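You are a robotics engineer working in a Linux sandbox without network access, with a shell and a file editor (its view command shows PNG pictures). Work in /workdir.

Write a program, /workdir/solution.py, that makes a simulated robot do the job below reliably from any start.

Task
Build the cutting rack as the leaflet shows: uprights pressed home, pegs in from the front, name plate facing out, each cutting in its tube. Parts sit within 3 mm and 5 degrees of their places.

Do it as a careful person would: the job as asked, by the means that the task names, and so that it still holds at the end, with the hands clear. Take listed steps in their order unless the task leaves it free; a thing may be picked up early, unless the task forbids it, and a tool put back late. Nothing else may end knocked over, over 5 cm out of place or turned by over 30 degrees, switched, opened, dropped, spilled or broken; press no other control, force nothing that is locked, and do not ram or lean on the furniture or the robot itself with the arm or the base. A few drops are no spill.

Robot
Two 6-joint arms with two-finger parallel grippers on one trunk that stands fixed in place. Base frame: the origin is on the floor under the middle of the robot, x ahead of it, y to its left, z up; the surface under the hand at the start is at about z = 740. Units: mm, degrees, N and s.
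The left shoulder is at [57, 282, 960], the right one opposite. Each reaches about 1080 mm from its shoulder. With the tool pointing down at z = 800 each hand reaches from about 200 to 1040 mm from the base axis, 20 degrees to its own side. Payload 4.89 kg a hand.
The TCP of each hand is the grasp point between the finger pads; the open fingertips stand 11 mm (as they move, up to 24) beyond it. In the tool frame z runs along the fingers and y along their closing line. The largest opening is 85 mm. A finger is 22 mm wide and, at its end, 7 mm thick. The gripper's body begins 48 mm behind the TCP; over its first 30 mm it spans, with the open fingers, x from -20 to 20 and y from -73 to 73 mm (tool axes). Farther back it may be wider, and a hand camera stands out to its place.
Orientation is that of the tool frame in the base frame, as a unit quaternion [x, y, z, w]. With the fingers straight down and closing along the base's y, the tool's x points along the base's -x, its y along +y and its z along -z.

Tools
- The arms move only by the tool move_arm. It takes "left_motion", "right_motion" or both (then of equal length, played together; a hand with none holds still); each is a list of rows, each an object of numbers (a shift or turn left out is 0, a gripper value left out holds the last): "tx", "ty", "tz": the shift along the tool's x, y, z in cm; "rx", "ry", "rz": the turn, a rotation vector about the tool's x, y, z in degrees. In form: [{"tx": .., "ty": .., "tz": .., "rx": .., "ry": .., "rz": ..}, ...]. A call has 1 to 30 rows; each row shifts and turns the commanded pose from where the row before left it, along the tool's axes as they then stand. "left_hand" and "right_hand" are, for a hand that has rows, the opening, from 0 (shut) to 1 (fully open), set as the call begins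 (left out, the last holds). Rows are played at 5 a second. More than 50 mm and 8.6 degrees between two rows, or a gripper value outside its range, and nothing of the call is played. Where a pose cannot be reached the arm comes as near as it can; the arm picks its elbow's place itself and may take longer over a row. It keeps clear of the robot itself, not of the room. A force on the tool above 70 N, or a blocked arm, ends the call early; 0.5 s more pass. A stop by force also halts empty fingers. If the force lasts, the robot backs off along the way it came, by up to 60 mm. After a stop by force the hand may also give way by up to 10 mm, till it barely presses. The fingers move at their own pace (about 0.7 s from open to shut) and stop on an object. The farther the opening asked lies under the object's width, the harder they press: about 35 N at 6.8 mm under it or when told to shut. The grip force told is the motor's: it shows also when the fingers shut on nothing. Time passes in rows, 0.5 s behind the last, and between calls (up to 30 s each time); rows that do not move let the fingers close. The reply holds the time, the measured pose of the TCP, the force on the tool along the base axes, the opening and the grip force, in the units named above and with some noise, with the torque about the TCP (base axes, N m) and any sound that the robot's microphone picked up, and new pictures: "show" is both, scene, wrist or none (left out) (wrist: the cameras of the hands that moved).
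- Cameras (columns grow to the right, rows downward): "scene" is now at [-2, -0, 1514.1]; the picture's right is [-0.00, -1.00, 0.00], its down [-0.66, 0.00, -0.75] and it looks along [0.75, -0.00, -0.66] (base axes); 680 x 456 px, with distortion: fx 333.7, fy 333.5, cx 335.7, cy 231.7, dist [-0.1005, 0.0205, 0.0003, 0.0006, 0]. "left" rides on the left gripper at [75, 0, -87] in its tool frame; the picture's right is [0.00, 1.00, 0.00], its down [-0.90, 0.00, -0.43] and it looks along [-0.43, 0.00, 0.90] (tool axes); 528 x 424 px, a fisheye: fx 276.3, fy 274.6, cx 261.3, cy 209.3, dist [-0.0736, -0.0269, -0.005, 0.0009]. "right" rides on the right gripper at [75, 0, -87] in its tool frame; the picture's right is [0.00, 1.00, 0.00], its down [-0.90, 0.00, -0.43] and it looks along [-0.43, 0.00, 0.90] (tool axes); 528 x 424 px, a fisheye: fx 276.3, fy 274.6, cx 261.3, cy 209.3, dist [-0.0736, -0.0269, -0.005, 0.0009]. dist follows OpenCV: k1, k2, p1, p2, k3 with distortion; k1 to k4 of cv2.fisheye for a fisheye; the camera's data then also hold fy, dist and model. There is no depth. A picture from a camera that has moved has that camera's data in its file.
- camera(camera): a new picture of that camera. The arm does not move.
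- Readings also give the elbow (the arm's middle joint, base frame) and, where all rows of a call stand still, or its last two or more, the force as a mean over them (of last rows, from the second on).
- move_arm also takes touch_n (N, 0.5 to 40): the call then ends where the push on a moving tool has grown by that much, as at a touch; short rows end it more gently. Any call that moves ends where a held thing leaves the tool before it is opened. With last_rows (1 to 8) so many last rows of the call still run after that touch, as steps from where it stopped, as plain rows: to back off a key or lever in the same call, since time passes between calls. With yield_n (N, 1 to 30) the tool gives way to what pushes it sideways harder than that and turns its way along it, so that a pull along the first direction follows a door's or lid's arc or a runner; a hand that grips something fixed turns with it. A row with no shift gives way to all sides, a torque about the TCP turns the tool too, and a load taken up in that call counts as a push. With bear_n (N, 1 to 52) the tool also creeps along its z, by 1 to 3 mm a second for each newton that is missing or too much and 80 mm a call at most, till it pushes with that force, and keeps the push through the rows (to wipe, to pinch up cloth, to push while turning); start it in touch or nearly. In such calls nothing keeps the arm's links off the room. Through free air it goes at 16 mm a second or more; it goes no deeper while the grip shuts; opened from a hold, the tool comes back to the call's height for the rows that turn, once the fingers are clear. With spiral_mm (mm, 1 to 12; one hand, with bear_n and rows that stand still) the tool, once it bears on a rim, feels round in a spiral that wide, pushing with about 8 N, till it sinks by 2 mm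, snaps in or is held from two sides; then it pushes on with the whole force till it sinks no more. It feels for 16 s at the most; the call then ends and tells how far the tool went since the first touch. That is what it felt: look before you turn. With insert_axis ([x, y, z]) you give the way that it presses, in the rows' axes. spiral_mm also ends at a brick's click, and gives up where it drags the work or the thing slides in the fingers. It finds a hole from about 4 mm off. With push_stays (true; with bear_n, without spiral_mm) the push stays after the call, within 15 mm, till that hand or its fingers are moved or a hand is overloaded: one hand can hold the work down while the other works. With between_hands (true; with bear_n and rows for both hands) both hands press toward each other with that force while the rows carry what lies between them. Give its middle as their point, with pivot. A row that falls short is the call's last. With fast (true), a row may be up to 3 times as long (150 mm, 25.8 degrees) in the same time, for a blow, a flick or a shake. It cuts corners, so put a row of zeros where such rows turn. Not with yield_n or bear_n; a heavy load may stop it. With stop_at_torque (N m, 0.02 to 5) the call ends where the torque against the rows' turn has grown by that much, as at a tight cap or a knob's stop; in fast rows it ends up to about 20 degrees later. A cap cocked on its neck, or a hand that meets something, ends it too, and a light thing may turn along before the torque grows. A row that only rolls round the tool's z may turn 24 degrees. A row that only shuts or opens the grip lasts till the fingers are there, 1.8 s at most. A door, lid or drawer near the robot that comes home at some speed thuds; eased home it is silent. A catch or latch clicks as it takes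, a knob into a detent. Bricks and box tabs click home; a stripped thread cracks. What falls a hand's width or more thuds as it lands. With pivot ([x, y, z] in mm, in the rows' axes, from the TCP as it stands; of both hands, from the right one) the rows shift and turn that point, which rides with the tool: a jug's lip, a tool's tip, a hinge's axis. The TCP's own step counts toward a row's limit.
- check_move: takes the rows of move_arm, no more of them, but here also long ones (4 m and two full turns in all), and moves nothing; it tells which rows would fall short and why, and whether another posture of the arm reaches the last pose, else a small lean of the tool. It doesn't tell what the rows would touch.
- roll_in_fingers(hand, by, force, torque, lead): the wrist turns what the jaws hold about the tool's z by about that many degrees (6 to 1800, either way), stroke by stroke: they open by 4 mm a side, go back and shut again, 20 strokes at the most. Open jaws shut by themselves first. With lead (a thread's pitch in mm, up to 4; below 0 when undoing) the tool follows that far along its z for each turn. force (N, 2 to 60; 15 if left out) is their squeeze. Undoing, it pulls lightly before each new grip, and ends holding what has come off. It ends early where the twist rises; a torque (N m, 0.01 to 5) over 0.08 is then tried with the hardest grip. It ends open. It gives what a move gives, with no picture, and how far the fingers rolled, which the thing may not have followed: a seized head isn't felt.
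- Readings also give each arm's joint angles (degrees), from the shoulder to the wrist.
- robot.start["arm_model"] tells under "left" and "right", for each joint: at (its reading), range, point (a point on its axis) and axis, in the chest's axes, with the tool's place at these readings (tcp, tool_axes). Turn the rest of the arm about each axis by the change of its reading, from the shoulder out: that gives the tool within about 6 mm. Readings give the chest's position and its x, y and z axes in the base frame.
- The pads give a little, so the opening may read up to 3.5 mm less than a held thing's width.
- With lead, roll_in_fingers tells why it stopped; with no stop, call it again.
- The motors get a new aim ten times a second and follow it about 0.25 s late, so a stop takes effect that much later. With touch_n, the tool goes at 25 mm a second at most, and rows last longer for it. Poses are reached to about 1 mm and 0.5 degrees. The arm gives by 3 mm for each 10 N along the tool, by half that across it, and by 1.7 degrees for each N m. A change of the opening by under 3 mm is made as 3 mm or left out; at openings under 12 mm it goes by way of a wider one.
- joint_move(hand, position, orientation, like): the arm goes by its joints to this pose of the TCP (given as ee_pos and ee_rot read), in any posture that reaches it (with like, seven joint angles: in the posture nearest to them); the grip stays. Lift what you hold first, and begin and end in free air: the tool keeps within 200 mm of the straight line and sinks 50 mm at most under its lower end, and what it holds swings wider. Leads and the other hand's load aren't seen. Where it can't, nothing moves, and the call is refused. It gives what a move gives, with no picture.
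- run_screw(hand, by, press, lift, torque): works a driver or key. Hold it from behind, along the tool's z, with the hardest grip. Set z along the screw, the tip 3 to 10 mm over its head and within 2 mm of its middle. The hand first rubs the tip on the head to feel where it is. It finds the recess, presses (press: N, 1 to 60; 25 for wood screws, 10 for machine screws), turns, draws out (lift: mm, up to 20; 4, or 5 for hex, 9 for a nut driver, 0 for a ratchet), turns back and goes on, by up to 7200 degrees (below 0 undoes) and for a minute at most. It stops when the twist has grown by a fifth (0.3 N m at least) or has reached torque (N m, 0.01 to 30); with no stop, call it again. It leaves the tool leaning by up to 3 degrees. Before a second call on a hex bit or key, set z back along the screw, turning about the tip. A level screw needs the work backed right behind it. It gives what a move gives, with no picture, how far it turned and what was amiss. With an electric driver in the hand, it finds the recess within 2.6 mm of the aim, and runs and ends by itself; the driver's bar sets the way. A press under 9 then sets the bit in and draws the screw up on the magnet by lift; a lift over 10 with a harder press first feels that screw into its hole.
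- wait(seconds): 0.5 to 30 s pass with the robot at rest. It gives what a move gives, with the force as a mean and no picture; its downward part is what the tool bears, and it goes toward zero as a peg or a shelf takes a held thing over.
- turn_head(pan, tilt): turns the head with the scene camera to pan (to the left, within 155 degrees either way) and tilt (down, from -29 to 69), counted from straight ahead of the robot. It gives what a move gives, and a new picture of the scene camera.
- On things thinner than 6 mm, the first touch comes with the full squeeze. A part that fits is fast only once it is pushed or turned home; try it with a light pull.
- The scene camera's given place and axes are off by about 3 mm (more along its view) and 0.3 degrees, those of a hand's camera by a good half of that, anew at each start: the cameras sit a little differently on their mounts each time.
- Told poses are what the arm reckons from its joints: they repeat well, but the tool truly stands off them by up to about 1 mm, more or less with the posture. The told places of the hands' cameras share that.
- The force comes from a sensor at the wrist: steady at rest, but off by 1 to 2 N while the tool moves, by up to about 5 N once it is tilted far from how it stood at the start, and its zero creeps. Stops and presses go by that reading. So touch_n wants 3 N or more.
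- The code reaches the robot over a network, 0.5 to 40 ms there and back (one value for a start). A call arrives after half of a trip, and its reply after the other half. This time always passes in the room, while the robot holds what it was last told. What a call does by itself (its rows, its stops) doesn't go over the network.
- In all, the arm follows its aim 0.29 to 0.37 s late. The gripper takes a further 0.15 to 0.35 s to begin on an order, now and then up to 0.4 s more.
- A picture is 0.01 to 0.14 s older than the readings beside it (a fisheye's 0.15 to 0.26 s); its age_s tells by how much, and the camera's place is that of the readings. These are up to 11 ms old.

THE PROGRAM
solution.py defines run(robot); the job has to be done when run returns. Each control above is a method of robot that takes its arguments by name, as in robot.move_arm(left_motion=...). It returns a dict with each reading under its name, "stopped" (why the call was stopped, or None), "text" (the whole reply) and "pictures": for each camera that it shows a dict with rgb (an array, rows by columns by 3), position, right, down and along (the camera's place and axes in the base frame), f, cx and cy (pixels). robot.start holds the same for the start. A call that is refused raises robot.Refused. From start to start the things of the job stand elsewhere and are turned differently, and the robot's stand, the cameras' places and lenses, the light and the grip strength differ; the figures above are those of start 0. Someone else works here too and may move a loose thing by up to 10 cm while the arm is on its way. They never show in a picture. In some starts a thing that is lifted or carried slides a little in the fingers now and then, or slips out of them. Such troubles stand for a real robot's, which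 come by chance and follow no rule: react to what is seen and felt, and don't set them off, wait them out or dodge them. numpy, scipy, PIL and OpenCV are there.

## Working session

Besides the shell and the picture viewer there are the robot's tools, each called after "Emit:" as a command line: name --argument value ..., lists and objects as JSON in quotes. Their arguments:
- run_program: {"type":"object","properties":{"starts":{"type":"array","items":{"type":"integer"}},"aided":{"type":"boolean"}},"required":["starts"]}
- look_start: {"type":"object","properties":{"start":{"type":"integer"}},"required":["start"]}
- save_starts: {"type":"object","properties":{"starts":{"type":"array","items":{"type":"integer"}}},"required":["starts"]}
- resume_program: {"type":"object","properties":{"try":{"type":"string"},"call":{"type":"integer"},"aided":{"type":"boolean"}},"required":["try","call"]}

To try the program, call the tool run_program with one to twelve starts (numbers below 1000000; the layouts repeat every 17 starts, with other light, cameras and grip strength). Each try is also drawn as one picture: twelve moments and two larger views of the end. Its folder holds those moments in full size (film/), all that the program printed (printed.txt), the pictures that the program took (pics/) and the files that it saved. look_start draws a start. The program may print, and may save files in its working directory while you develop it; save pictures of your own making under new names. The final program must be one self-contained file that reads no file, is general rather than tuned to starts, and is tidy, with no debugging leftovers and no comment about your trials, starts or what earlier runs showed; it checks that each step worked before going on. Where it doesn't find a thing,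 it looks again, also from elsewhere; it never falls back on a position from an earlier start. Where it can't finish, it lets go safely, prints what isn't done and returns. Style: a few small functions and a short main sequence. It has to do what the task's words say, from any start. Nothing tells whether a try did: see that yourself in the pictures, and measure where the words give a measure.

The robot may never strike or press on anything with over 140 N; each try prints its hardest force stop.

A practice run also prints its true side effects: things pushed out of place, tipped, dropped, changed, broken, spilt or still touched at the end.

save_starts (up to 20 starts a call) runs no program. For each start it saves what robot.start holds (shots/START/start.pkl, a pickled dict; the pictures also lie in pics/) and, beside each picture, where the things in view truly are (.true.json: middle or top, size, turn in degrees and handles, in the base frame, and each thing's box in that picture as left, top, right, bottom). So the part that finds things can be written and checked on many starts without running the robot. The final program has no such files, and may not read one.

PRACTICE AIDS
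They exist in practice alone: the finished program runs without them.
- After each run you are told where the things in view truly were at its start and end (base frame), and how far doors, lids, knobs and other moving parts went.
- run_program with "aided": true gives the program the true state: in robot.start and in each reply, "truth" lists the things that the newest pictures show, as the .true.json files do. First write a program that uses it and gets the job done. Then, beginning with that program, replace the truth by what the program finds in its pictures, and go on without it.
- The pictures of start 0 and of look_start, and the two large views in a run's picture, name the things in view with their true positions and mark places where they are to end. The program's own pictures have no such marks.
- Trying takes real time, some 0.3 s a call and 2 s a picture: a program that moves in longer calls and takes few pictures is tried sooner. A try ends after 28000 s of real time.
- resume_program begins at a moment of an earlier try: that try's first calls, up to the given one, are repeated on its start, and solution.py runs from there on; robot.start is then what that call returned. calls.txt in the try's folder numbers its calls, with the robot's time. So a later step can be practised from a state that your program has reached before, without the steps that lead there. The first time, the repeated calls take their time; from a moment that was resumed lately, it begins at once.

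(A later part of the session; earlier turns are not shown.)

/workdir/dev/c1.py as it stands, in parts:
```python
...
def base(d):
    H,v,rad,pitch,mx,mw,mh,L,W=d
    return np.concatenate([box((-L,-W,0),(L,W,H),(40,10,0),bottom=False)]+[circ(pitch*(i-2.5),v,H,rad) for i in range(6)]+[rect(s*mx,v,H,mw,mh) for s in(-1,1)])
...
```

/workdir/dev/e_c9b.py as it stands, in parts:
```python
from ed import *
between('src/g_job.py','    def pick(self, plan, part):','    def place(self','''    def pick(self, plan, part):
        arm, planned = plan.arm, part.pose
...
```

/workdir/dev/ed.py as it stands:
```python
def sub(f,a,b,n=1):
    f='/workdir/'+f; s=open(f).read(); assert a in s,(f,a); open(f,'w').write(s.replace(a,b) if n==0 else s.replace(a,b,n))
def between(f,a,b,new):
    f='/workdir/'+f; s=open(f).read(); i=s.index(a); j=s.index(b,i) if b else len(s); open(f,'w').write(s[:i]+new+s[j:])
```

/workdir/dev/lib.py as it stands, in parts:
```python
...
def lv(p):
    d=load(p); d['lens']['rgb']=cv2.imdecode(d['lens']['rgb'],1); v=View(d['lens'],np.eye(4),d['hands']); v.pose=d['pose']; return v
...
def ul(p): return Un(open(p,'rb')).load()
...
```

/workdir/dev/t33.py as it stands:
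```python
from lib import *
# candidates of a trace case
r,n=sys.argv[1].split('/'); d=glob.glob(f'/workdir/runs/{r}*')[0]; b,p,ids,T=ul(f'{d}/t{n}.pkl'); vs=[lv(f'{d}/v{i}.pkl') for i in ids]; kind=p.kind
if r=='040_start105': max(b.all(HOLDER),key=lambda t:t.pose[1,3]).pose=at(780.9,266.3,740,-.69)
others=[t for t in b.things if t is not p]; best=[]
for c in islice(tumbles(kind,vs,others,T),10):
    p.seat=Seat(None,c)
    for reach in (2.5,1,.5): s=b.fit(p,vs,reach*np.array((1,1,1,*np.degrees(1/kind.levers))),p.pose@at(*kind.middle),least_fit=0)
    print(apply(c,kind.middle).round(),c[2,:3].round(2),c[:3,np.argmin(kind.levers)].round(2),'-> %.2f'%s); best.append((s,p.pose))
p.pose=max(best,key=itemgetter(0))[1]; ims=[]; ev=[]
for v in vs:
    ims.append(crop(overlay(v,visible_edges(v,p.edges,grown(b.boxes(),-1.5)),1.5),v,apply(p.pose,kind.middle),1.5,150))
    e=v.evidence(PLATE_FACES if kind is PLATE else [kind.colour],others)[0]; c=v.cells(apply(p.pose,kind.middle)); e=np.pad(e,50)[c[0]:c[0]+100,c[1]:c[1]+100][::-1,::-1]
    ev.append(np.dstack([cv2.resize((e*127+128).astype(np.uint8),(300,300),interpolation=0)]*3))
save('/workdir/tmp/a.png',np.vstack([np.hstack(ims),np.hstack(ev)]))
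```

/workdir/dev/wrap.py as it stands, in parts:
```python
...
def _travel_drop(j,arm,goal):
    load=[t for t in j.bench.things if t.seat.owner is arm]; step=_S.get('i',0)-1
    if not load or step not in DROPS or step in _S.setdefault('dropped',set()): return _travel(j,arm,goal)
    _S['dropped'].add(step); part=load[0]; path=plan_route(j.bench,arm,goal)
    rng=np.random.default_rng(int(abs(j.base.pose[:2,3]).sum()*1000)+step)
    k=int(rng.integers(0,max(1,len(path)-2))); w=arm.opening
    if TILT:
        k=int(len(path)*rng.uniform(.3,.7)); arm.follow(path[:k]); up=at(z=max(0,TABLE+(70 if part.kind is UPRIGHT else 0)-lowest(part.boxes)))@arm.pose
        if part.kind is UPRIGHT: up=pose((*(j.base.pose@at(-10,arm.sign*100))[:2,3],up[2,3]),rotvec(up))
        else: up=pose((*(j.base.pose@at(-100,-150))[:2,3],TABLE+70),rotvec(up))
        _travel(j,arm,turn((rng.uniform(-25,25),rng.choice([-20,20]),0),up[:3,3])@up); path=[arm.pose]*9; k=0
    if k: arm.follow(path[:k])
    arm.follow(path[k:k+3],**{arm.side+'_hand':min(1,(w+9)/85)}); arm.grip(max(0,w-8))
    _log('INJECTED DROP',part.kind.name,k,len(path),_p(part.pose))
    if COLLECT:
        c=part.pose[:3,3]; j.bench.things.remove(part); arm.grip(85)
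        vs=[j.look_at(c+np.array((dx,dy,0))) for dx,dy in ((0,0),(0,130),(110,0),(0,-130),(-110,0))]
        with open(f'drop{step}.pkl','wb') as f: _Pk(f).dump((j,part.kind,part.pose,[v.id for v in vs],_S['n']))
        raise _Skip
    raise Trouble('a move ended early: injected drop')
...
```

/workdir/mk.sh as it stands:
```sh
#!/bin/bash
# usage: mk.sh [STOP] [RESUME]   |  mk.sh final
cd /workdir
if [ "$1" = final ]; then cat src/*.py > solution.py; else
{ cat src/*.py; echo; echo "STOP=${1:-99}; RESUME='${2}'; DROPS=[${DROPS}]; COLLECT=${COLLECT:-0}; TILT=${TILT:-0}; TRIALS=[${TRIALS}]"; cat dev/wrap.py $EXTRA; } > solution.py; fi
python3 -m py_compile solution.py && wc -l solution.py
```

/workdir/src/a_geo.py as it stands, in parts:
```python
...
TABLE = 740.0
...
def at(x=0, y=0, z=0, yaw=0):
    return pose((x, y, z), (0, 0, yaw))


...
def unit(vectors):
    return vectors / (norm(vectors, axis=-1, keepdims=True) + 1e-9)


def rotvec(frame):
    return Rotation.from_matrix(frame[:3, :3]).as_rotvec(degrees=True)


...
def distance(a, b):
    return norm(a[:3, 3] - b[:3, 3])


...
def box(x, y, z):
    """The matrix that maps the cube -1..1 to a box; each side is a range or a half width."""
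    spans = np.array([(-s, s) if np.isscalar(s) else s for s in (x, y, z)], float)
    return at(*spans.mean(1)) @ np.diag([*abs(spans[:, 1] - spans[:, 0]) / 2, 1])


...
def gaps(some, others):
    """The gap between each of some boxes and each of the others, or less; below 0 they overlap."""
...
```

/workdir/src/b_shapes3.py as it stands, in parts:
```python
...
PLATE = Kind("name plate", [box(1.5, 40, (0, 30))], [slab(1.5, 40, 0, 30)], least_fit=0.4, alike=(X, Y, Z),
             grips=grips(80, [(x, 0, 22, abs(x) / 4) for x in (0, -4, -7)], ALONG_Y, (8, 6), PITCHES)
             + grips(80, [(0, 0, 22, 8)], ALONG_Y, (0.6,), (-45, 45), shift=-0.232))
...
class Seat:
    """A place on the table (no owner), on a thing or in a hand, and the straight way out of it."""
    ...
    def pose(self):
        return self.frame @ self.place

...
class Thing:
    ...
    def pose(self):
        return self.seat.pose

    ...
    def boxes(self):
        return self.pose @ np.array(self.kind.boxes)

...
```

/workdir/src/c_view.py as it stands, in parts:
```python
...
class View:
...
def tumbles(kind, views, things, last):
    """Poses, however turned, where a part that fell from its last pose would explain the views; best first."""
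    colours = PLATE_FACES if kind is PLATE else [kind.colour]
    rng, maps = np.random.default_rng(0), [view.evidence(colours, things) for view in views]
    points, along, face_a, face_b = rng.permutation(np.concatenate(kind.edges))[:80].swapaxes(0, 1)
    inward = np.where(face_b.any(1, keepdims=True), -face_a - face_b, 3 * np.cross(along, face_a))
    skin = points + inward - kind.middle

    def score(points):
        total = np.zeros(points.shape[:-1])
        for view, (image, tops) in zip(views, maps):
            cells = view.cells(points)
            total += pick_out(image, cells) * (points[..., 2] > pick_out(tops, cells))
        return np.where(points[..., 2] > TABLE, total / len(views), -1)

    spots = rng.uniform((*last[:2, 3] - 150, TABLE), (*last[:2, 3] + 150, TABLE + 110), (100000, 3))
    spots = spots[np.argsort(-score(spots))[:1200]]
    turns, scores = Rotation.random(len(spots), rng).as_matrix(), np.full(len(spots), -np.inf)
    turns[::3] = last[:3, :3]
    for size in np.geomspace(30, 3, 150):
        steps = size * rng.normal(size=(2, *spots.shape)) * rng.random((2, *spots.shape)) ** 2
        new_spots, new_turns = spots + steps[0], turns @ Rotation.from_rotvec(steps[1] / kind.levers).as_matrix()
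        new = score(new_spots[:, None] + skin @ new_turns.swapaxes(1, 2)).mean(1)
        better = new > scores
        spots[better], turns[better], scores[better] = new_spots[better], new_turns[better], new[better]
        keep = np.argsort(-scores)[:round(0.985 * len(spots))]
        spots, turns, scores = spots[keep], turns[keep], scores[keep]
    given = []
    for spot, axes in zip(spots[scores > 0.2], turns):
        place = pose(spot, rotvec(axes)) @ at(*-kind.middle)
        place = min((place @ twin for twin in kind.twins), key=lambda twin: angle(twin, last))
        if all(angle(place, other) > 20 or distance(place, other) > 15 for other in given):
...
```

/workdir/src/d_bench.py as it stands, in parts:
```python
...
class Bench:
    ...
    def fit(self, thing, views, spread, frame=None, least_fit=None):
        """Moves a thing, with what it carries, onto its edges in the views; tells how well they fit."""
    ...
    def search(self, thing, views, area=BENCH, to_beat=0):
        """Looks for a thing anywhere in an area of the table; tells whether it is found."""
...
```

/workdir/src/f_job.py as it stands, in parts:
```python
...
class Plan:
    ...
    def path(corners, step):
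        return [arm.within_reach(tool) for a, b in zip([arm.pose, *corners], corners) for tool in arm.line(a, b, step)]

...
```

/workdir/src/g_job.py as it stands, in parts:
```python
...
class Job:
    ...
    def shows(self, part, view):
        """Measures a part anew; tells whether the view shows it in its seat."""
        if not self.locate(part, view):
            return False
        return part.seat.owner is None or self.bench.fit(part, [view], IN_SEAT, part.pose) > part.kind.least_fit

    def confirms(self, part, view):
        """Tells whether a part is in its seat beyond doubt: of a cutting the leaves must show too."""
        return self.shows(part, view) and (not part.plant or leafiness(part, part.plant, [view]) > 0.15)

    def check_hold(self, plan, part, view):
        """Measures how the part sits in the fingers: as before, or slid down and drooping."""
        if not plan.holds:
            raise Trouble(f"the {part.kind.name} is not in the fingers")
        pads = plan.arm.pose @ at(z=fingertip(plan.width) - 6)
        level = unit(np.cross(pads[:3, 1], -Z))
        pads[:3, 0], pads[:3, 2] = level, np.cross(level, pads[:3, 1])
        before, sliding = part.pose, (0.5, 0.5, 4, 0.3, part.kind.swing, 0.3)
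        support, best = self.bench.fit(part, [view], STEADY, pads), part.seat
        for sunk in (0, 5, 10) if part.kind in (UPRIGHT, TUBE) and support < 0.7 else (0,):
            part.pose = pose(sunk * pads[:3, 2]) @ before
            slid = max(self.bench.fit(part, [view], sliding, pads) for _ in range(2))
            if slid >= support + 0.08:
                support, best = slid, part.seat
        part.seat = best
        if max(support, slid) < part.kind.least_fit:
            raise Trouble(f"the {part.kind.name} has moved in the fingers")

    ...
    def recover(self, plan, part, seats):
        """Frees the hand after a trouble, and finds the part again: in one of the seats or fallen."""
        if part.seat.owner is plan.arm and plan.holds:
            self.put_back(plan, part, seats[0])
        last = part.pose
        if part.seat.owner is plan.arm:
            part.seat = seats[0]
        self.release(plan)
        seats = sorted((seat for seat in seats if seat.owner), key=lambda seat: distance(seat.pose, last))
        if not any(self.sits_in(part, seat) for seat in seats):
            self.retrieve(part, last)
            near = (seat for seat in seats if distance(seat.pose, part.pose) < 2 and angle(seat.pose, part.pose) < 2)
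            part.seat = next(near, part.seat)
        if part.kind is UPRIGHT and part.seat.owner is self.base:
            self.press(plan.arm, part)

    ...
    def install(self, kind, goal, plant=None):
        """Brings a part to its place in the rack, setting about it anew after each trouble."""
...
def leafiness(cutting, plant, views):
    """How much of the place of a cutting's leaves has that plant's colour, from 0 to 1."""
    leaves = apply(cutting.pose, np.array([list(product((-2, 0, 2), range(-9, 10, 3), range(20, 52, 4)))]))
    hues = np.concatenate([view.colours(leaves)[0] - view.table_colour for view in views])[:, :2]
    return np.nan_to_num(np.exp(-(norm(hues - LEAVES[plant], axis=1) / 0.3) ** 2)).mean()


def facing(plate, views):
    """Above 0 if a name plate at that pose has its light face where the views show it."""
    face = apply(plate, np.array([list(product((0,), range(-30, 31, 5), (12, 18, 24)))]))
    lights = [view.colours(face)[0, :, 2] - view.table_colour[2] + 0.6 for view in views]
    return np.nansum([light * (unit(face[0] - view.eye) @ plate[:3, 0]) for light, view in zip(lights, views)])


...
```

View /workdir/tmp/a.png

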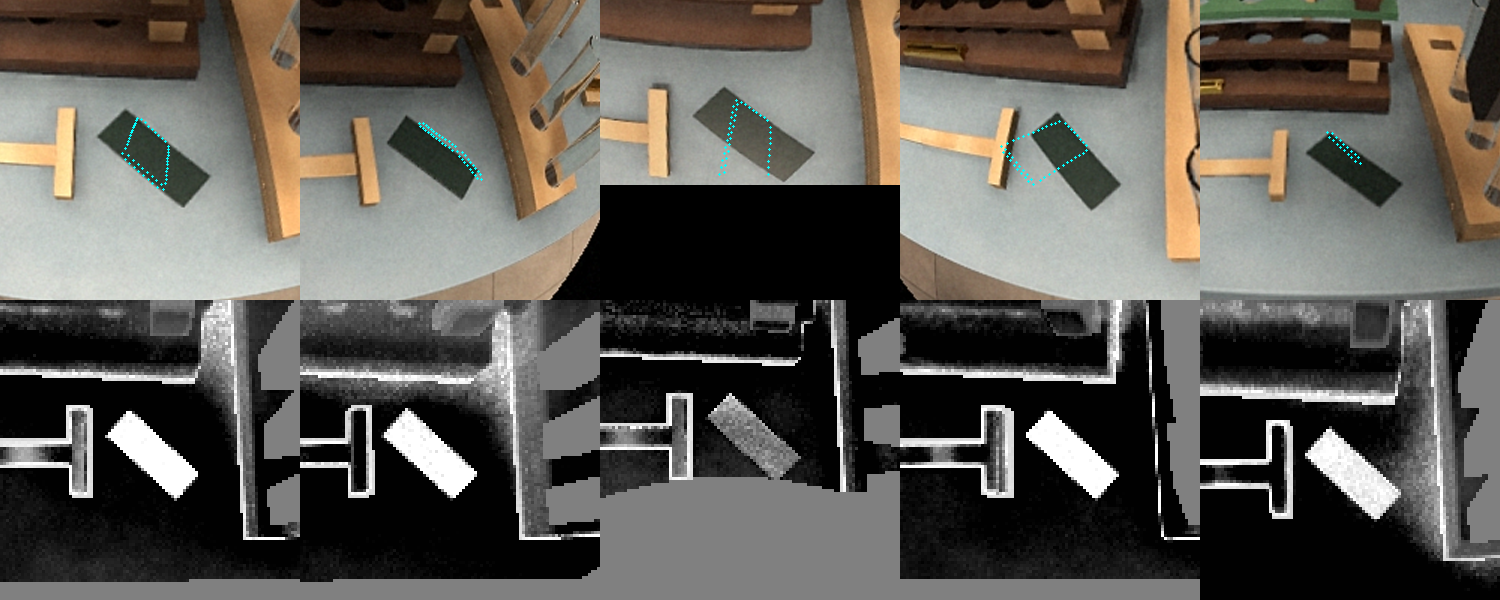

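```bash
cd /workdir && export OMP_NUM_THREADS=1 OPENBLAS_NUM_THREADS=1; python3 - <<'EOF'
import glob,re
pick=[];place=[];held=[]
for f in sorted(glob.glob('/workdir/runs/0[2-4]*/log.txt')):
    st=None
    for l in open(f):
        if 'PICK name' in l: st='pick'
        if 'PLACE name' in l: st='place'
        if 'RECOVER ' in l: st='rec'
        m=re.search(r'name plate (HELD )?sup ([\d.]+)',l)
        if m:
            v=(float(m[2]),f.split('/')[3].replace('_start','_'))
            (held if m[1] else pick if st=='pick' else place if st=='place' else []).append(v)
for n,a in (('pick',pick),('place',place),('held',held)): print(n,len(a),sorted(a)[:12])
EOF
cat dev/t31.py
```

```text
pick 74 [(0.65, '021_12'), (0.65, '024_23'), (0.65, '039_114'), (0.68, '021_11'), (0.68, '024_24'), (0.68, '024_27'), (0.7, '021_13'), (0.7, '023_16'), (0.7, '024_25'), (0.7, '024_29'), (0.7, '024_31'), (0.7, '028_114')]
place 30 [(0.4, '024_29'), (0.4, '039_114'), (0.45, '024_23'), (0.45, '024_25'), (0.5, '024_25'), (0.55, '024_19'), (0.65, '024_23'), (0.65, '024_24'), (0.7, '021_13'), (0.7, '023_13'), (0.7, '024_29'), (0.7, '039_114')]
held 246 [(0.29, '024_19'), (0.5, '028_113'), (0.56, '021_13'), (0.57, '024_18'), (0.58, '023_16'), (0.61, '021_13'), (0.62, '024_25'), (0.63, '024_23'), (0.65, '024_29'), (0.66, '023_11'), (0.67, '023_16'), (0.67, '024_23')]
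from lib import *
from multiprocessing import Pool
def one(f):
    d=os.path.dirname(f); DEBUG.clear()
    if 'drop' in f:
        j,kind,T,ids,n=ul(f); b=j.bench
        L=[l for l in open(d+'/log.txt') if 'INJECTED' in l and int(l[1:].split('|')[0])<n][-1].split(); T=pose([*map(float,L[-7:-4])],[*map(float,L[-3:])]); p=Thing(kind,Seat(None,at())); b.things.append(p)
    else: b,p,ids,T=ul(f)
    if '040_start105/t86' in f: max(b.all(HOLDER),key=lambda t:t.pose[1,3]).pose=at(780.9,266.3,740,-.69)
    if not p.kind.rests or '040_start105' in f and 't86' not in f: return ''
    vs=[lv(f'{d}/v{i}.pkl') for i in ids]; r=b.trace(p,vs,T); s=b.fit(p,vs,(.1,.1,.1,.1,.1,.1)) if r else 0
    return f"{f[14:-4].replace('start','')} {p.kind.name[:4]} {s:.2f} {p.pose[2,:3].round(2)}"
fs=sorted(sum((glob.glob(f'/workdir/runs/{a}*/drop*.pkl')+glob.glob(f'/workdir/runs/{a}*/t[0-9]*.pkl') for a in sys.argv[1:]),[]))
with Pool(2) as P: R=[r for r in P.map(one,fs,1) if r]
for i in range(0,len(R),2): print(*(f'{r:60}' for r in R[i:i+2]))
```

```bash
cd /workdir/dev && export OMP_NUM_THREADS=1 OPENBLAS_NUM_THREADS=1; cat > t34.py <<'EOF'
from lib import *
import re
for f in sorted(glob.glob('/workdir/runs/0[2-4]*/log.txt')):
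    st=None; d=os.path.dirname(f)
    for l in open(f):
        if 'PICK name' in l: st='pick'
        if 'PLACE name' in l: st='place'
        if 'RECOVER ' in l: st='rec'
        m=re.search(r'fit(\d+) v(\d+) name plate sup ([\d.]+)',l)
        if m and st!='pick':
            try: b,t,ids,spread,frame=ul(f'{d}/f{m[1]}.pkl'); v=lv(f'{d}/v{ids[0]}.pkl')
            except Exception as e: continue
            print(d[14:],st,t.seat.owner.kind.name,m[3],'facing %.1f'%facing(t.pose,[v]),'sight %.2f'%(unit(t.pose[:3,3]-v.eye)@t.pose[:3,0]))
EOF
python3 t34.py 2>&1 | head -50
```

```text
021_start11 place base 0.80 facing 17.1 sight 0.49
021_start12 place base 0.97 facing 14.6 sight 0.49
021_start13 place plate stand 0.70 facing 12.4 sight 0.48
021_start13 place base 0.80 facing 15.6 sight 0.49
021_start14 place base 0.93 facing 10.6 sight 0.48
021_start7 place base 1.00 facing 6.8 sight 0.48
021_start8 place base 0.75 facing 16.9 sight 0.49
021_start9 place base 0.75 facing 12.3 sight 0.49
023_start11 place base 0.75 facing 17.0 sight 0.50
023_start13 place base 0.70 facing 14.4 sight 0.50
023_start15 place base 0.93 facing 16.0 sight 0.50
023_start16 place base 0.90 facing 15.4 sight 0.50
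023_start9 place base 0.93 facing 12.8 sight 0.50
024_start18 place base 0.90 facing 10.7 sight 0.47
024_start19 place base 0.55 facing 14.3 sight 0.49
024_start20 place base 0.95 facing 14.3 sight 0.49
024_start21 place base 0.90 facing 19.0 sight 0.50
024_start22 place base 0.95 facing 9.4 sight 0.50
024_start23 place base 0.45 facing 17.9 sight 0.58
024_start23 place base 0.65 facing 9.1 sight 0.41
024_start24 place base 0.65 facing 11.0 sight 0.51
024_start25 place base 0.45 facing 11.5 sight 0.51
024_start25 place base 0.50 facing 9.9 sight 0.42
024_start25 rec base 0.53 facing 9.9 sight 0.42
024_start27 place base 0.93 facing 13.0 sight 0.50
024_start29 place base 0.40 facing 16.4 sight 0.51
024_start29 place base 0.70 facing 9.1 sight 0.42
024_start31 rec base 0.33 facing -8.9 sight 0.42
024_start31 rec plate stand 0.20 facing -0.1 sight 0.36
039_start113 rec base 0.40 facing -5.7 sight 0.42
039_start113 rec plate stand 0.28 facing 3.3 sight 0.39
039_start113 place base 1.00 facing 15.5 sight 0.50
039_start114 rec plate stand 0.95 facing 9.6 sight 0.39
039_start114 place base 0.40 facing 14.1 sight 0.50
039_start114 place base 0.70 facing 9.2 sight 0.41
039_start116 rec base 0.38 facing -6.9 sight 0.42
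039_start116 rec plate stand 0.07 facing 1.0 sight 0.37
039_start116 place base 0.93 facing 11.5 sight 0.50
042_start105 rec base 0.38 facing -7.5 sight 0.41
042_start105 rec plate stand 0.28 facing 1.6 sight 0.40
042_start107 rec base 0.45 facing -7.1 sight 0.42
042_start108 rec base 0.42 facing -9.4 sight 0.42
```

```bash
cd /workdir/dev && export OMP_NUM_THREADS=1 OPENBLAS_NUM_THREADS=1; python3 - <<'EOF'
import glob,re,collections
D=collections.defaultdict(list)
for f in sorted(glob.glob('/workdir/runs/0[2-4]*/log.txt')):
    st=None
    for l in open(f):
        m=re.search(r'(PICK|PLACE|RECOVER) (upright|dark rail|green rail|peg|name plate|tube|cutting)',l)
        if m: st,k=m[1],m[2]
        if '=== STEP' in l: st=None
        m=re.search(r'v\d+ ([a-z ]+) sup ([\d.]+)',l)
        if m and st and m[1]==k: D[k,st].append(float(m[2]))
for k in sorted(D):
    a=sorted(D[k]); print(k,len(a),a if k[1]=='RECOVER' and len(a)<40 else a[-32:] if k[1]=='RECOVER' else a[:10])
EOF
cat > e_c9c.py <<'EOF'
from ed import *
between('src/g_job.py','    def confirms(','    def check_hold','''    def confirms(self, part, view):
        """Tells whether a part is in its seat beyond doubt: leaves and the plate's face must show too."""
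        if not self.shows(part, view):
            return False
        if part.kind is PLATE:
            return facing(part.pose, [view]) > 0
        return not part.plant or leafiness(part, part.plant, [view]) > 0.15

''')
sub('src/c_view.py','''        return np.where(points[..., 2] > TABLE, total / len(views), -1)
''','''        return total / len(views)
''')
sub('src/c_view.py','''        new = score(new_spots[:, None] + skin @ new_turns.swapaxes(1, 2)).mean(1)
''','''        turned = skin @ new_turns.swapaxes(1, 2)
        new_spots[:, 2] = np.maximum(new_spots[:, 2], TABLE + 1 - turned[..., 2].min(1))
        new = score(new_spots[:, None] + turned).mean(1)
''')
EOF
sed -i 's/if not p.kind.rests or /if /' t31.py; ls -d ../runs/*/drop*.pkl ../runs/*/t[0-9]*.pkl | cut -d/ -f3 | cut -c1-3 | uniq -c | tr '\n' ' '; cp -r ../src ../tmp/src_c9a;  python3 e_c9c.py
```

```text
('cutting', 'PICK') 295 [0.14, 0.14, 0.14, 0.17, 0.17, 0.17, 0.22, 0.28, 0.29, 0.29]
('cutting', 'PLACE') 174 [0.15, 0.22, 0.23, 0.26, 0.28, 0.28, 0.29, 0.3, 0.31, 0.31]
('cutting', 'RECOVER') 15 [0.33, 0.33, 0.4, 0.44, 0.44, 0.44, 0.48, 0.48, 0.48, 0.48, 0.52, 0.52, 0.56, 0.56, 0.73]
('dark rail', 'PICK') 242 [0.83, 0.84, 0.84, 0.86, 0.87, 0.87, 0.87, 0.87, 0.88, 0.88]
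('dark rail', 'PLACE') 65 [0.29, 0.34, 0.34, 0.5, 0.53, 0.75, 0.75, 0.78, 0.79, 0.8]
('dark rail', 'RECOVER') 56 [0.23, 0.23, 0.23, 0.23, 0.23, 0.23, 0.24, 0.24, 0.24, 0.24, 0.24, 0.24, 0.24, 0.25, 0.25, 0.25, 0.25, 0.25, 0.26, 0.26, 0.26, 0.26, 0.26, 0.26, 0.27, 0.27, 0.28, 0.28, 0.29, 0.29, 0.31, 0.36]
('green rail', 'PICK') 168 [0.7, 0.72, 0.77, 0.79, 0.79, 0.8, 0.8, 0.8, 0.81, 0.81]
('green rail', 'PLACE') 80 [0.18, 0.25, 0.25, 0.26, 0.26, 0.28, 0.28, 0.28, 0.29, 0.29]
('green rail', 'RECOVER') 9 [0.22, 0.22, 0.23, 0.24, 0.31, 0.32, 0.33, 0.34, 0.45]
('name plate', 'PICK') 74 [0.65, 0.65, 0.65, 0.68, 0.68, 0.68, 0.7, 0.7, 0.7, 0.7]
('name plate', 'PLACE') 30 [0.4, 0.4, 0.45, 0.45, 0.5, 0.55, 0.65, 0.65, 0.7, 0.7]
('name plate', 'RECOVER') 12 [0.07, 0.2, 0.28, 0.28, 0.33, 0.38, 0.38, 0.4, 0.42, 0.45, 0.53, 0.95]
('peg', 'PICK') 287 [0.19, 0.2, 0.22, 0.27, 0.6, 0.62, 0.62, 0.66, 0.68, 0.73]
('peg', 'PLACE') 115 [0.2, 0.2, 0.21, 0.47, 0.53, 0.6, 0.6, 0.62, 0.63, 0.64]
('peg', 'RECOVER') 29 [0.05, 0.05, 0.07, 0.07, 0.08, 0.11, 0.11, 0.13, 0.13, 0.16, 0.17, 0.18, 0.18, 0.2, 0.2, 0.2, 0.22, 0.24, 0.24, 0.24, 0.27, 0.29, 0.29, 0.29, 0.32, 0.37, 0.37, 0.39, 0.41]
('tube', 'PICK') 268 [0.79, 0.81, 0.83, 0.88, 0.88, 0.88, 0.88, 0.88, 0.9, 0.9]
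('tube', 'PLACE') 135 [0.88, 0.88, 0.88, 0.9, 0.9, 0.9, 0.9, 0.92, 0.92, 0.92]
('upright', 'PICK') 354 [0.54, 0.59, 0.65, 0.67, 0.69, 0.7, 0.7, 0.7, 0.72, 0.72]
('upright', 'PLACE') 154 [0.5, 0.58, 0.59, 0.64, 0.66, 0.67, 0.67, 0.68, 0.69, 0.69]
('upright', 'RECOVER') 20 [0.11, 0.12, 0.16, 0.17, 0.17, 0.17, 0.19, 0.19, 0.2, 0.23, 0.24, 0.3, 0.31, 0.37, 0.4, 0.43, 0.45, 0.84, 0.85, 0.86]
     10 026       8 027      11 028      19 039      41 040      56 041      22 042 
```

```bash
cd /workdir/dev && export OMP_NUM_THREADS=1 OPENBLAS_NUM_THREADS=1; python3 t33.py 042_start105/413 | head -4; SRCD=/workdir/tmp/src_c9a timeout 280 python3 t31.py 026 027 028 > ../tmp/o1.txt; timeout 280 python3 t31.py 026 027 028 > ../tmp/o2.txt; cat ../tmp/o1.txt; echo; cat ../tmp/o2.txt
```

```text
[ 652. -147.  776.] [ 0.55  0.78 -0.29] [-0.61  0.08  0.78] -> 0.62
[ 644. -157.  776.] [0.55 0.81 0.21] [-0.24  0.54  0.81] -> 0.54
[ 652. -144.  776.] [ 0.53 -0.77  0.36] [ 0.64  0.   -0.77] -> 0.56
[ 651. -141.  767.] [0.67 0.45 0.59] [0.12 0.89 0.45] -> 0.51
026_102/drop0 upri 0.88 [-0. -0.  1.]                        026_102/drop1 upri 0.86 [-1.    0.   -0.03]                 
026_103/drop0 upri 0.82 [0. 1. 0.]                           026_103/drop1 upri 0.76 [-0.98  0.01 -0.18]                 
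026_104/drop0 upri 0.83 [-0. -0.  1.]                        026_104/drop1 upri 0.84 [-0.  0.  1.]                       
026_105/drop0 upri 0.82 [ 0.15 -0.22  0.96]                  026_105/drop1 upri 0.81 [-0.  0.  1.]                       
026_106/drop0 upri 0.68 [-0.98  0.04 -0.18]                  026_106/drop1 upri 0.75 [ 0. -1.  0.]                       
027_107/drop2 dark 0.97 [-0.  0.  1.]                        027_107/drop3 gree 0.97 [-0.23 -0.01  0.97]                 
027_108/drop2 dark 0.93 [-0.02  0.04  1.  ]                  027_108/drop3 gree 0.98 [-0.  0.  1.]                       
027_109/drop2 dark 0.88 [-0.  0.  1.]                        027_109/drop3 gree 0.94 [-0.  0.  1.]                       
027_110/drop2 dark 0.80 [-0. -0.  1.]                        027_110/drop3 gree 0.78 [-0.01  0.05  1.  ]                 
028_111/drop4 peg 0.00 [0. 0. 1.]                            028_111/drop5 peg 0.82 [0.05 0.01 1.  ]                     
028_111/drop6 name 0.86 [0. 0. 1.]                           028_113/drop4 peg 0.84 [-0.25 -0.05 -0.97]                  
028_113/drop5 peg 0.85 [-0.2   0.03 -0.98]                   028_113/drop6 name 0.90 [1. 0. 0.]                          
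028_114/drop4 peg 0.90 [-0.13 -0.99  0.02]                   028_114/drop5 peg 0.91 [-0.19 -0.01 -0.98]                  
028_114/drop6 name 0.00 [0. 0. 1.]                           028_116/drop4 peg 0.80 [-0.15  0.99  0.04]                  
028_116/drop6 name 0.95 [-0.  0.  1.]                       

026_102/drop0 upri 0.88 [-0. -0.  1.]                        026_102/drop1 upri 0.86 [-1.    0.   -0.03]                 
026_103/drop0 upri 0.82 [0. 1. 0.]                           026_103/drop1 upri 0.76 [ 0.98 -0.01 -0.19]                 
026_104/drop0 upri 0.83 [-0. -0.  1.]                        026_104/drop1 upri 0.83 [ 0. -0.  1.]                       
026_105/drop0 upri 0.82 [-0.15  0.22  0.96]                  026_105/drop1 upri 0.81 [-0.  0.  1.]                       
026_106/drop0 upri 0.68 [ 0.98 -0.05 -0.18]                  026_106/drop1 upri 0.75 [ 0. -1.  0.]                       
027_107/drop2 dark 0.97 [-0.  0.  1.]                        027_107/drop3 gree 0.97 [-0.23 -0.01  0.97]                 
027_108/drop2 dark 0.93 [-0.02  0.04  1.  ]                  027_108/drop3 gree 0.98 [-0.  0.  1.]                       
027_109/drop2 dark 0.88 [-0.  0.  1.]                        027_109/drop3 gree 0.94 [-0.  0.  1.]                       
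027_110/drop2 dark 0.80 [-0. -0.  1.]                        027_110/drop3 gree 0.77 [-0.01  0.05  1.  ]                 
028_111/drop4 peg 0.00 [0. 0. 1.]                            028_111/drop5 peg 0.82 [0.07 0.01 1.  ]                     
028_111/drop6 name 0.86 [0. 0. 1.]                           028_113/drop4 peg 0.85 [-0.23 -0.04 -0.97]                  
028_113/drop5 peg 0.84 [-0.2   0.04 -0.98]                   028_113/drop6 name 0.89 [1. 0. 0.]                          
028_114/drop4 peg 0.90 [-0.13 -0.99  0.02]                   028_114/drop5 peg 0.91 [-0.19 -0.01 -0.98]                  
028_114/drop6 name 0.00 [0. 0. 1.]                           028_116/drop4 peg 0.79 [-0.12  0.99  0.05]                  
028_116/drop6 name 0.95 [-0.  0.  1.]                       
```

```bash
cd /workdir/dev && export OMP_NUM_THREADS=1 OPENBLAS_NUM_THREADS=1; python3 - <<'EOF'
from ed import *
sub('src/c_view.py','''-face_a - face_b, 3 * np.cross(along, face_a))
    skin = points + inward - kind.middle''','''-face_a - face_b, np.cross(along, face_a))
    skin = points + 2.5 * inward - kind.middle''')
EOF
python3 t33.py 042_start105/413 | head -4;  timeout 280 python3 t31.py 026 027 028
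```

```text
[ 660. -153.  745.] [ 1.   -0.06  0.03] [ 0.69  0.72 -0.06] -> 0.84
[ 651. -150.  774.] [ 0.55  0.83 -0.09] [-0.48  0.29  0.83] -> 0.65
[ 653. -144.  775.] [ 0.52 -0.79  0.31] [ 0.61 -0.06 -0.79] -> 0.58
[ 642. -157.  774.] [0.55 0.81 0.21] [-0.2   0.55  0.81] -> 0.52
026_102/drop0 upri 0.88 [-0. -0.  1.]                        026_102/drop1 upri 0.86 [-1.    0.   -0.03]                 
026_103/drop0 upri 0.82 [0. 1. 0.]                           026_103/drop1 upri 0.75 [-0.98  0.01 -0.2 ]                 
026_104/drop0 upri 0.83 [-0. -0.  1.]                        026_104/drop1 upri 0.84 [-0.  0.  1.]                       
026_105/drop0 upri 0.82 [ 0.15 -0.22  0.96]                  026_105/drop1 upri 0.81 [-0.  0.  1.]                       
026_106/drop0 upri 0.68 [ 0.98 -0.05 -0.18]                  026_106/drop1 upri 0.75 [-0.  1.  0.]                       
027_107/drop2 dark 0.97 [-0.  0.  1.]                        027_107/drop3 gree 0.97 [-0.23 -0.01  0.97]                 
027_108/drop2 dark 0.93 [-0.02  0.04  1.  ]                  027_108/drop3 gree 0.98 [-0.  0.  1.]                       
027_109/drop2 dark 0.88 [-0.  0.  1.]                        027_109/drop3 gree 0.94 [-0.  0.  1.]                       
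027_110/drop2 dark 0.80 [-0. -0.  1.]                        027_110/drop3 gree 0.77 [-0.01  0.05  1.  ]                 
028_111/drop4 peg 0.00 [0. 0. 1.]                            028_111/drop5 peg 0.83 [0.06 0.01 1.  ]                     
028_111/drop6 name 0.84 [-0.  0.  1.]                        028_113/drop4 peg 0.84 [-0.25 -0.05 -0.97]                  
028_113/drop5 peg 0.84 [-0.21  0.06 -0.98]                   028_113/drop6 name 0.90 [ 1.  0. -0.]                       
028_114/drop4 peg 0.90 [-0.13 -0.99  0.02]                   028_114/drop5 peg 0.90 [-0.19 -0.01 -0.98]                  
028_114/drop6 name 0.00 [0. 0. 1.]                           028_116/drop4 peg 0.80 [-0.16  0.99  0.04]                  
028_116/drop6 name 0.95 [-0.  0.  1.]                       
```

```bash
cd /workdir && grep 'STEP 6' runs/042*/log.txt; TILT=1 DROPS=6 ./mk.sh 7 /workdir/runs/042_start105/ck6.pkl
```

```text
runs/042_start105/log.txt:[370|534] === STEP 6 name plate (resume call 370) real 447
runs/042_start107/log.txt:[341|466] === STEP 6 name plate (resume call 341) real 419
runs/042_start108/log.txt:[335|461] === STEP 6 name plate (resume call 335) real 403
1518 solution.py
```

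Emit:
resume_program --try "042_start105" --call 370

```text
start 105: the program ran to its end; ended at 773 s after 142 calls; force stops 0; side effects: none; picture: runs/043_start105/film.png
truly, at the start (base frame, mm): rack base middle [770.0, 10.0, 756.0], turned -93.0 degrees; locking peg middle [605.0, 325.0, 749.0], turned 62.0 degrees; locking peg middle [602.0, 419.0, 749.0], turned -72.0 degrees; dark rail middle [659.0, 10.0, 756.0], turned -89.0 degrees; green rail middle [929.0, -6.0, 756.0], turned -96.0 degrees; rooting tube middle [681.0, 267.0, 808.0], turned -91.0 degrees; pothos cutting middle [820.0, -364.0, 812.0], turned -111.0 degrees; rooting tube middle [736.0, 267.0, 808.0], turned -91.0 degrees; inch plant cutting middle [841.0, 370.0, 812.0], turned -118.0 degrees; rooting tube middle [791.0, 266.0, 808.0], turned -91.0 degrees; coleus cutting middle [735.0, 426.0, 812.0], turned -118.0 degrees; rooting tube middle [616.0, -263.0, 808.0], turned -86.0 degrees; pothos cutting middle [933.0, -406.0, 812.0], turned -111.0 degrees; rooting tube middle [671.0, -259.0, 808.0], turned -86.0 degrees; inch plant cutting middle [788.0, 398.0, 812.0], turned -118.0 degrees; rooting tube middle [726.0, -256.0, 808.0], turned -86.0 degrees
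truly, at the end (base frame, mm): rack base middle [770.0, 10.0, 756.0], turned -93.0 degrees; locking peg middle [781.0, 185.0, 851.0], turned -93.0 degrees; locking peg middle [764.0, -165.0, 851.0], turned -93.0 degrees; dark rail middle [775.0, 9.0, 793.0], turned -93.0 degrees; green rail middle [775.0, 10.0, 838.0], turned -93.0 degrees; rooting tube middle [681.0, 267.0, 808.0], turned -91.0 degrees; pothos cutting middle [820.0, -364.0, 812.0], turned -111.0 degrees; rooting tube middle [736.0, 267.0, 808.0], turned -91.0 degrees; inch plant cutting middle [841.0, 370.0, 812.0], turned -118.0 degrees; rooting tube middle [791.0, 266.0, 808.0], turned -91.0 degrees; coleus cutting middle [735.0, 426.0, 812.0], turned -118.0 degrees; rooting tube middle [616.0, -263.0, 808.0], turned -86.0 degrees; pothos cutting middle [933.0, -406.0, 812.0], turned -111.0 degrees; rooting tube middle [671.0, -259.0, 808.0], turned -86.0 degrees; inch plant cutting middle [788.0, 398.0, 812.0], turned -118.0 degrees; rooting tube middle [726.0, -256.0, 808.0], turned -86.0 degrees
A move ended early: injected drop; trying again
The name plate is not between the fingers; trying again
Giving up: there is no way to grip the name plate. Not in place: 1 x name plate, 6 x tube, 6 x cutting
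```

```bash
cd /workdir && sed -n '/INJECTED/,$p' runs/043*/log.txt | head -70 | cut -c1-160
```

```text
[388|567] INJECTED DROP name plate 0 9 679.3 -134.8 787.5 / 4.00 -19.52 -4.89
[388|567] TROUBLE in place : a move ended early: injected drop
[388|567] RECOVER name plate
[389|568]   r grip 85.0 -> 85.0 0.0 F [0.1, -0.2, 0.7] 
[394|581]   fit7 v394 base sup 0.85 d 0.1 -0.1 -0.0 / 0.00 0.00 -0.03  at 769.8 9.9 -2.64
[394|581]   fit8 v394 base sup 0.82 d -0.0 0.0 0.0 / 0.00 0.00 -0.00  at 769.8 9.9 -2.64
[394|581]   fit9 v394 name plate sup 0.33 d 0.0 0.0 0.0 / 0.00 0.00 -0.00
[398|591]   fit10 v398 plate stand sup 0.90 d -0.1 -0.3 0.0 / 0.00 0.00 -0.48  at 700.6 -432.4 -5.83
[398|591]   fit11 v398 plate stand sup 0.76 d -0.0 -0.3 0.0 / 0.00 0.00 -0.12  at 700.5 -432.8 -5.95
[398|591]   fit12 v398 name plate sup 0.60 d 0.1 -0.1 0.0 / 0.05 0.02 -0.05
[398|591] RECOVERED plate stand 700.6 -432.9 752.0 / 0.05 0.02 -6.01
[398|591] PICK name plate  [ 700.6 -432.9  752. ] right cost 3.3 w 80 o 85 at [-7.9  0.  26.9] z [0.17, -0.02, -0.98] yaw -6 spare 329
[400|593]   r grip 85.0 -> 85.0 0.0 F [-0.4, -0.3, 0.5] 
[402|594]   fit13 v402 plate stand sup 0.71 d 0.1 0.3 -0.0 / 0.00 0.00 -0.16  at 700.6 -432.5 -6.11
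[402|594]   fit14 v402 name plate sup 0.57 d 0.3 -0.1 0.1 / -0.11 0.25 0.20
[404|599]   r move touch_n=6 err [ 0.9 -0.1 -1.6] -0.25yaw F [0.1, -0.5, 0.7] T0.01 85.0 
[406|600]   fit15 v406 plate stand sup 0.79 d 0.1 0.5 -0.0 / 0.00 0.00 0.40  at 700.8 -431.9 -5.71
[406|600]   fit16 v406 name plate sup 0.72 d -0.1 0.0 -0.0 / -0.02 -0.07 0.03
[408|602]   r grip 72.0 -> 72.5 0.0 F [-0.1, -0.8, 0.3] 
[408|602] TROUBLE in pick : the name plate is not between the fingers
[408|602] RECOVER name plate
[409|604]   r grip 85.0 -> 85.0 0.0 F [0.1, -0.7, 0.4] 
[413|609]   fit17 v413 plate stand sup 0.88 d -0.2 -0.2 -0.0 / 0.00 0.00 -0.16  at 700.6 -432.1 -5.87
[413|609]   fit18 v413 plate stand sup 0.62 d -0.1 -0.2 0.0 / 0.00 0.00 -0.06  at 700.6 -432.4 -5.94
[413|609]   fit19 v413 name plate sup 0.35 d 0.0 0.0 0.0 / 0.00 0.00 0.00
[417|618]   fit20 v417 base sup 0.84 d 0.3 -0.1 0.0 / 0.00 0.00 -0.00  at 770.1 9.8 -2.64
[417|618]   fit21 v417 base sup 0.82 d 0.0 -0.0 0.0 / 0.00 0.00 0.00  at 770.1 9.8 -2.64
[417|618]   fit22 v417 name plate sup 0.25 d -0.0 0.0 0.0 / 0.00 0.00 0.00
[433|640]   TRACE name plate False [ 0.  0. 15.] up [0.0, 0.0, 1.0]
[448|659]   TRACE name plate False [ 0.  0. 15.] up [0.0, 0.0, 1.0]
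[463|680]   TRACE name plate False [ 0.  0. 15.] up [0.0, 0.0, 1.0]
[478|700]   TRACE name plate False [ 0.  0. 15.] up [0.0, 0.0, 1.0]
[493|723]   TRACE name plate False [ 0.  0. 15.] up [0.0, 0.0, 1.0]
[511|764]   TRACE name plate True [ 655.1 -149.4  741.5] up [1.0, -0.0, 0.0]
[511|764] RECOVERED None 666.7 -158.9 741.5 / -30.78 -86.12 -30.78
[512|773] END real 165
```

```bash
cd /workdir/dev && python3 - <<'EOF'
from ed import *
sub('src/g_job.py','''        seats = sorted((seat for seat in seats if seat.owner), key=lambda seat: distance(seat.pose, last))
''','''        seats = [seat for seat in seats if seat.owner and norm((seat.pose - last)[:2, 3]) < 120]
''')
sub('dev/wrap.py','''        else: up=pose((*(j.base.pose@at(-100,-150))[:2,3],TABLE+70),rotvec(up))''','''        else:
            c=max((j.base.pose@at(x,y,10) for x in (-140,-120,-100,-80) for y in range(-420,0,20)),key=lambda c:gaps((c@box(1,1,1))[None],j.bench.boxes(without=load)).min())
            up=pose((*c[:2,3],TABLE+70),rotvec(up))''')
EOF
cat > exp4.py <<'EOF'

def _b(self): self.install(PLATE, Seat(self.base, at(-32.5, 0, 24), (0, 0, 20)))
Job.build=_b
EOF
cd ..; sed -n '/def recover/,/def sits_in/p' src/g_job.py; EXTRA=dev/exp4.py TILT=1 DROPS=0 ./mk.sh 7
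```

```text
    def recover(self, plan, part, seats):
        """Frees the hand after a trouble, and finds the part again: in one of the seats or fallen."""
        if part.seat.owner is plan.arm and plan.holds:
            self.put_back(plan, part, seats[0])
        last = part.pose
        if part.seat.owner is plan.arm:
            part.seat = seats[0]
        self.release(plan)
        seats = [seat for seat in seats if seat.owner and norm((seat.pose - last)[:2, 3]) < 120]
        if not any(self.sits_in(part, seat) for seat in seats):
            self.retrieve(part, last)
            near = (seat for seat in seats if distance(seat.pose, part.pose) < 2 and angle(seat.pose, part.pose) < 2)
            part.seat = next(near, part.seat)
        if part.kind is UPRIGHT and part.seat.owner is self.base:
            self.press(plan.arm, part)

    def sits_in(self, part, seat):
1523 solution.py
```

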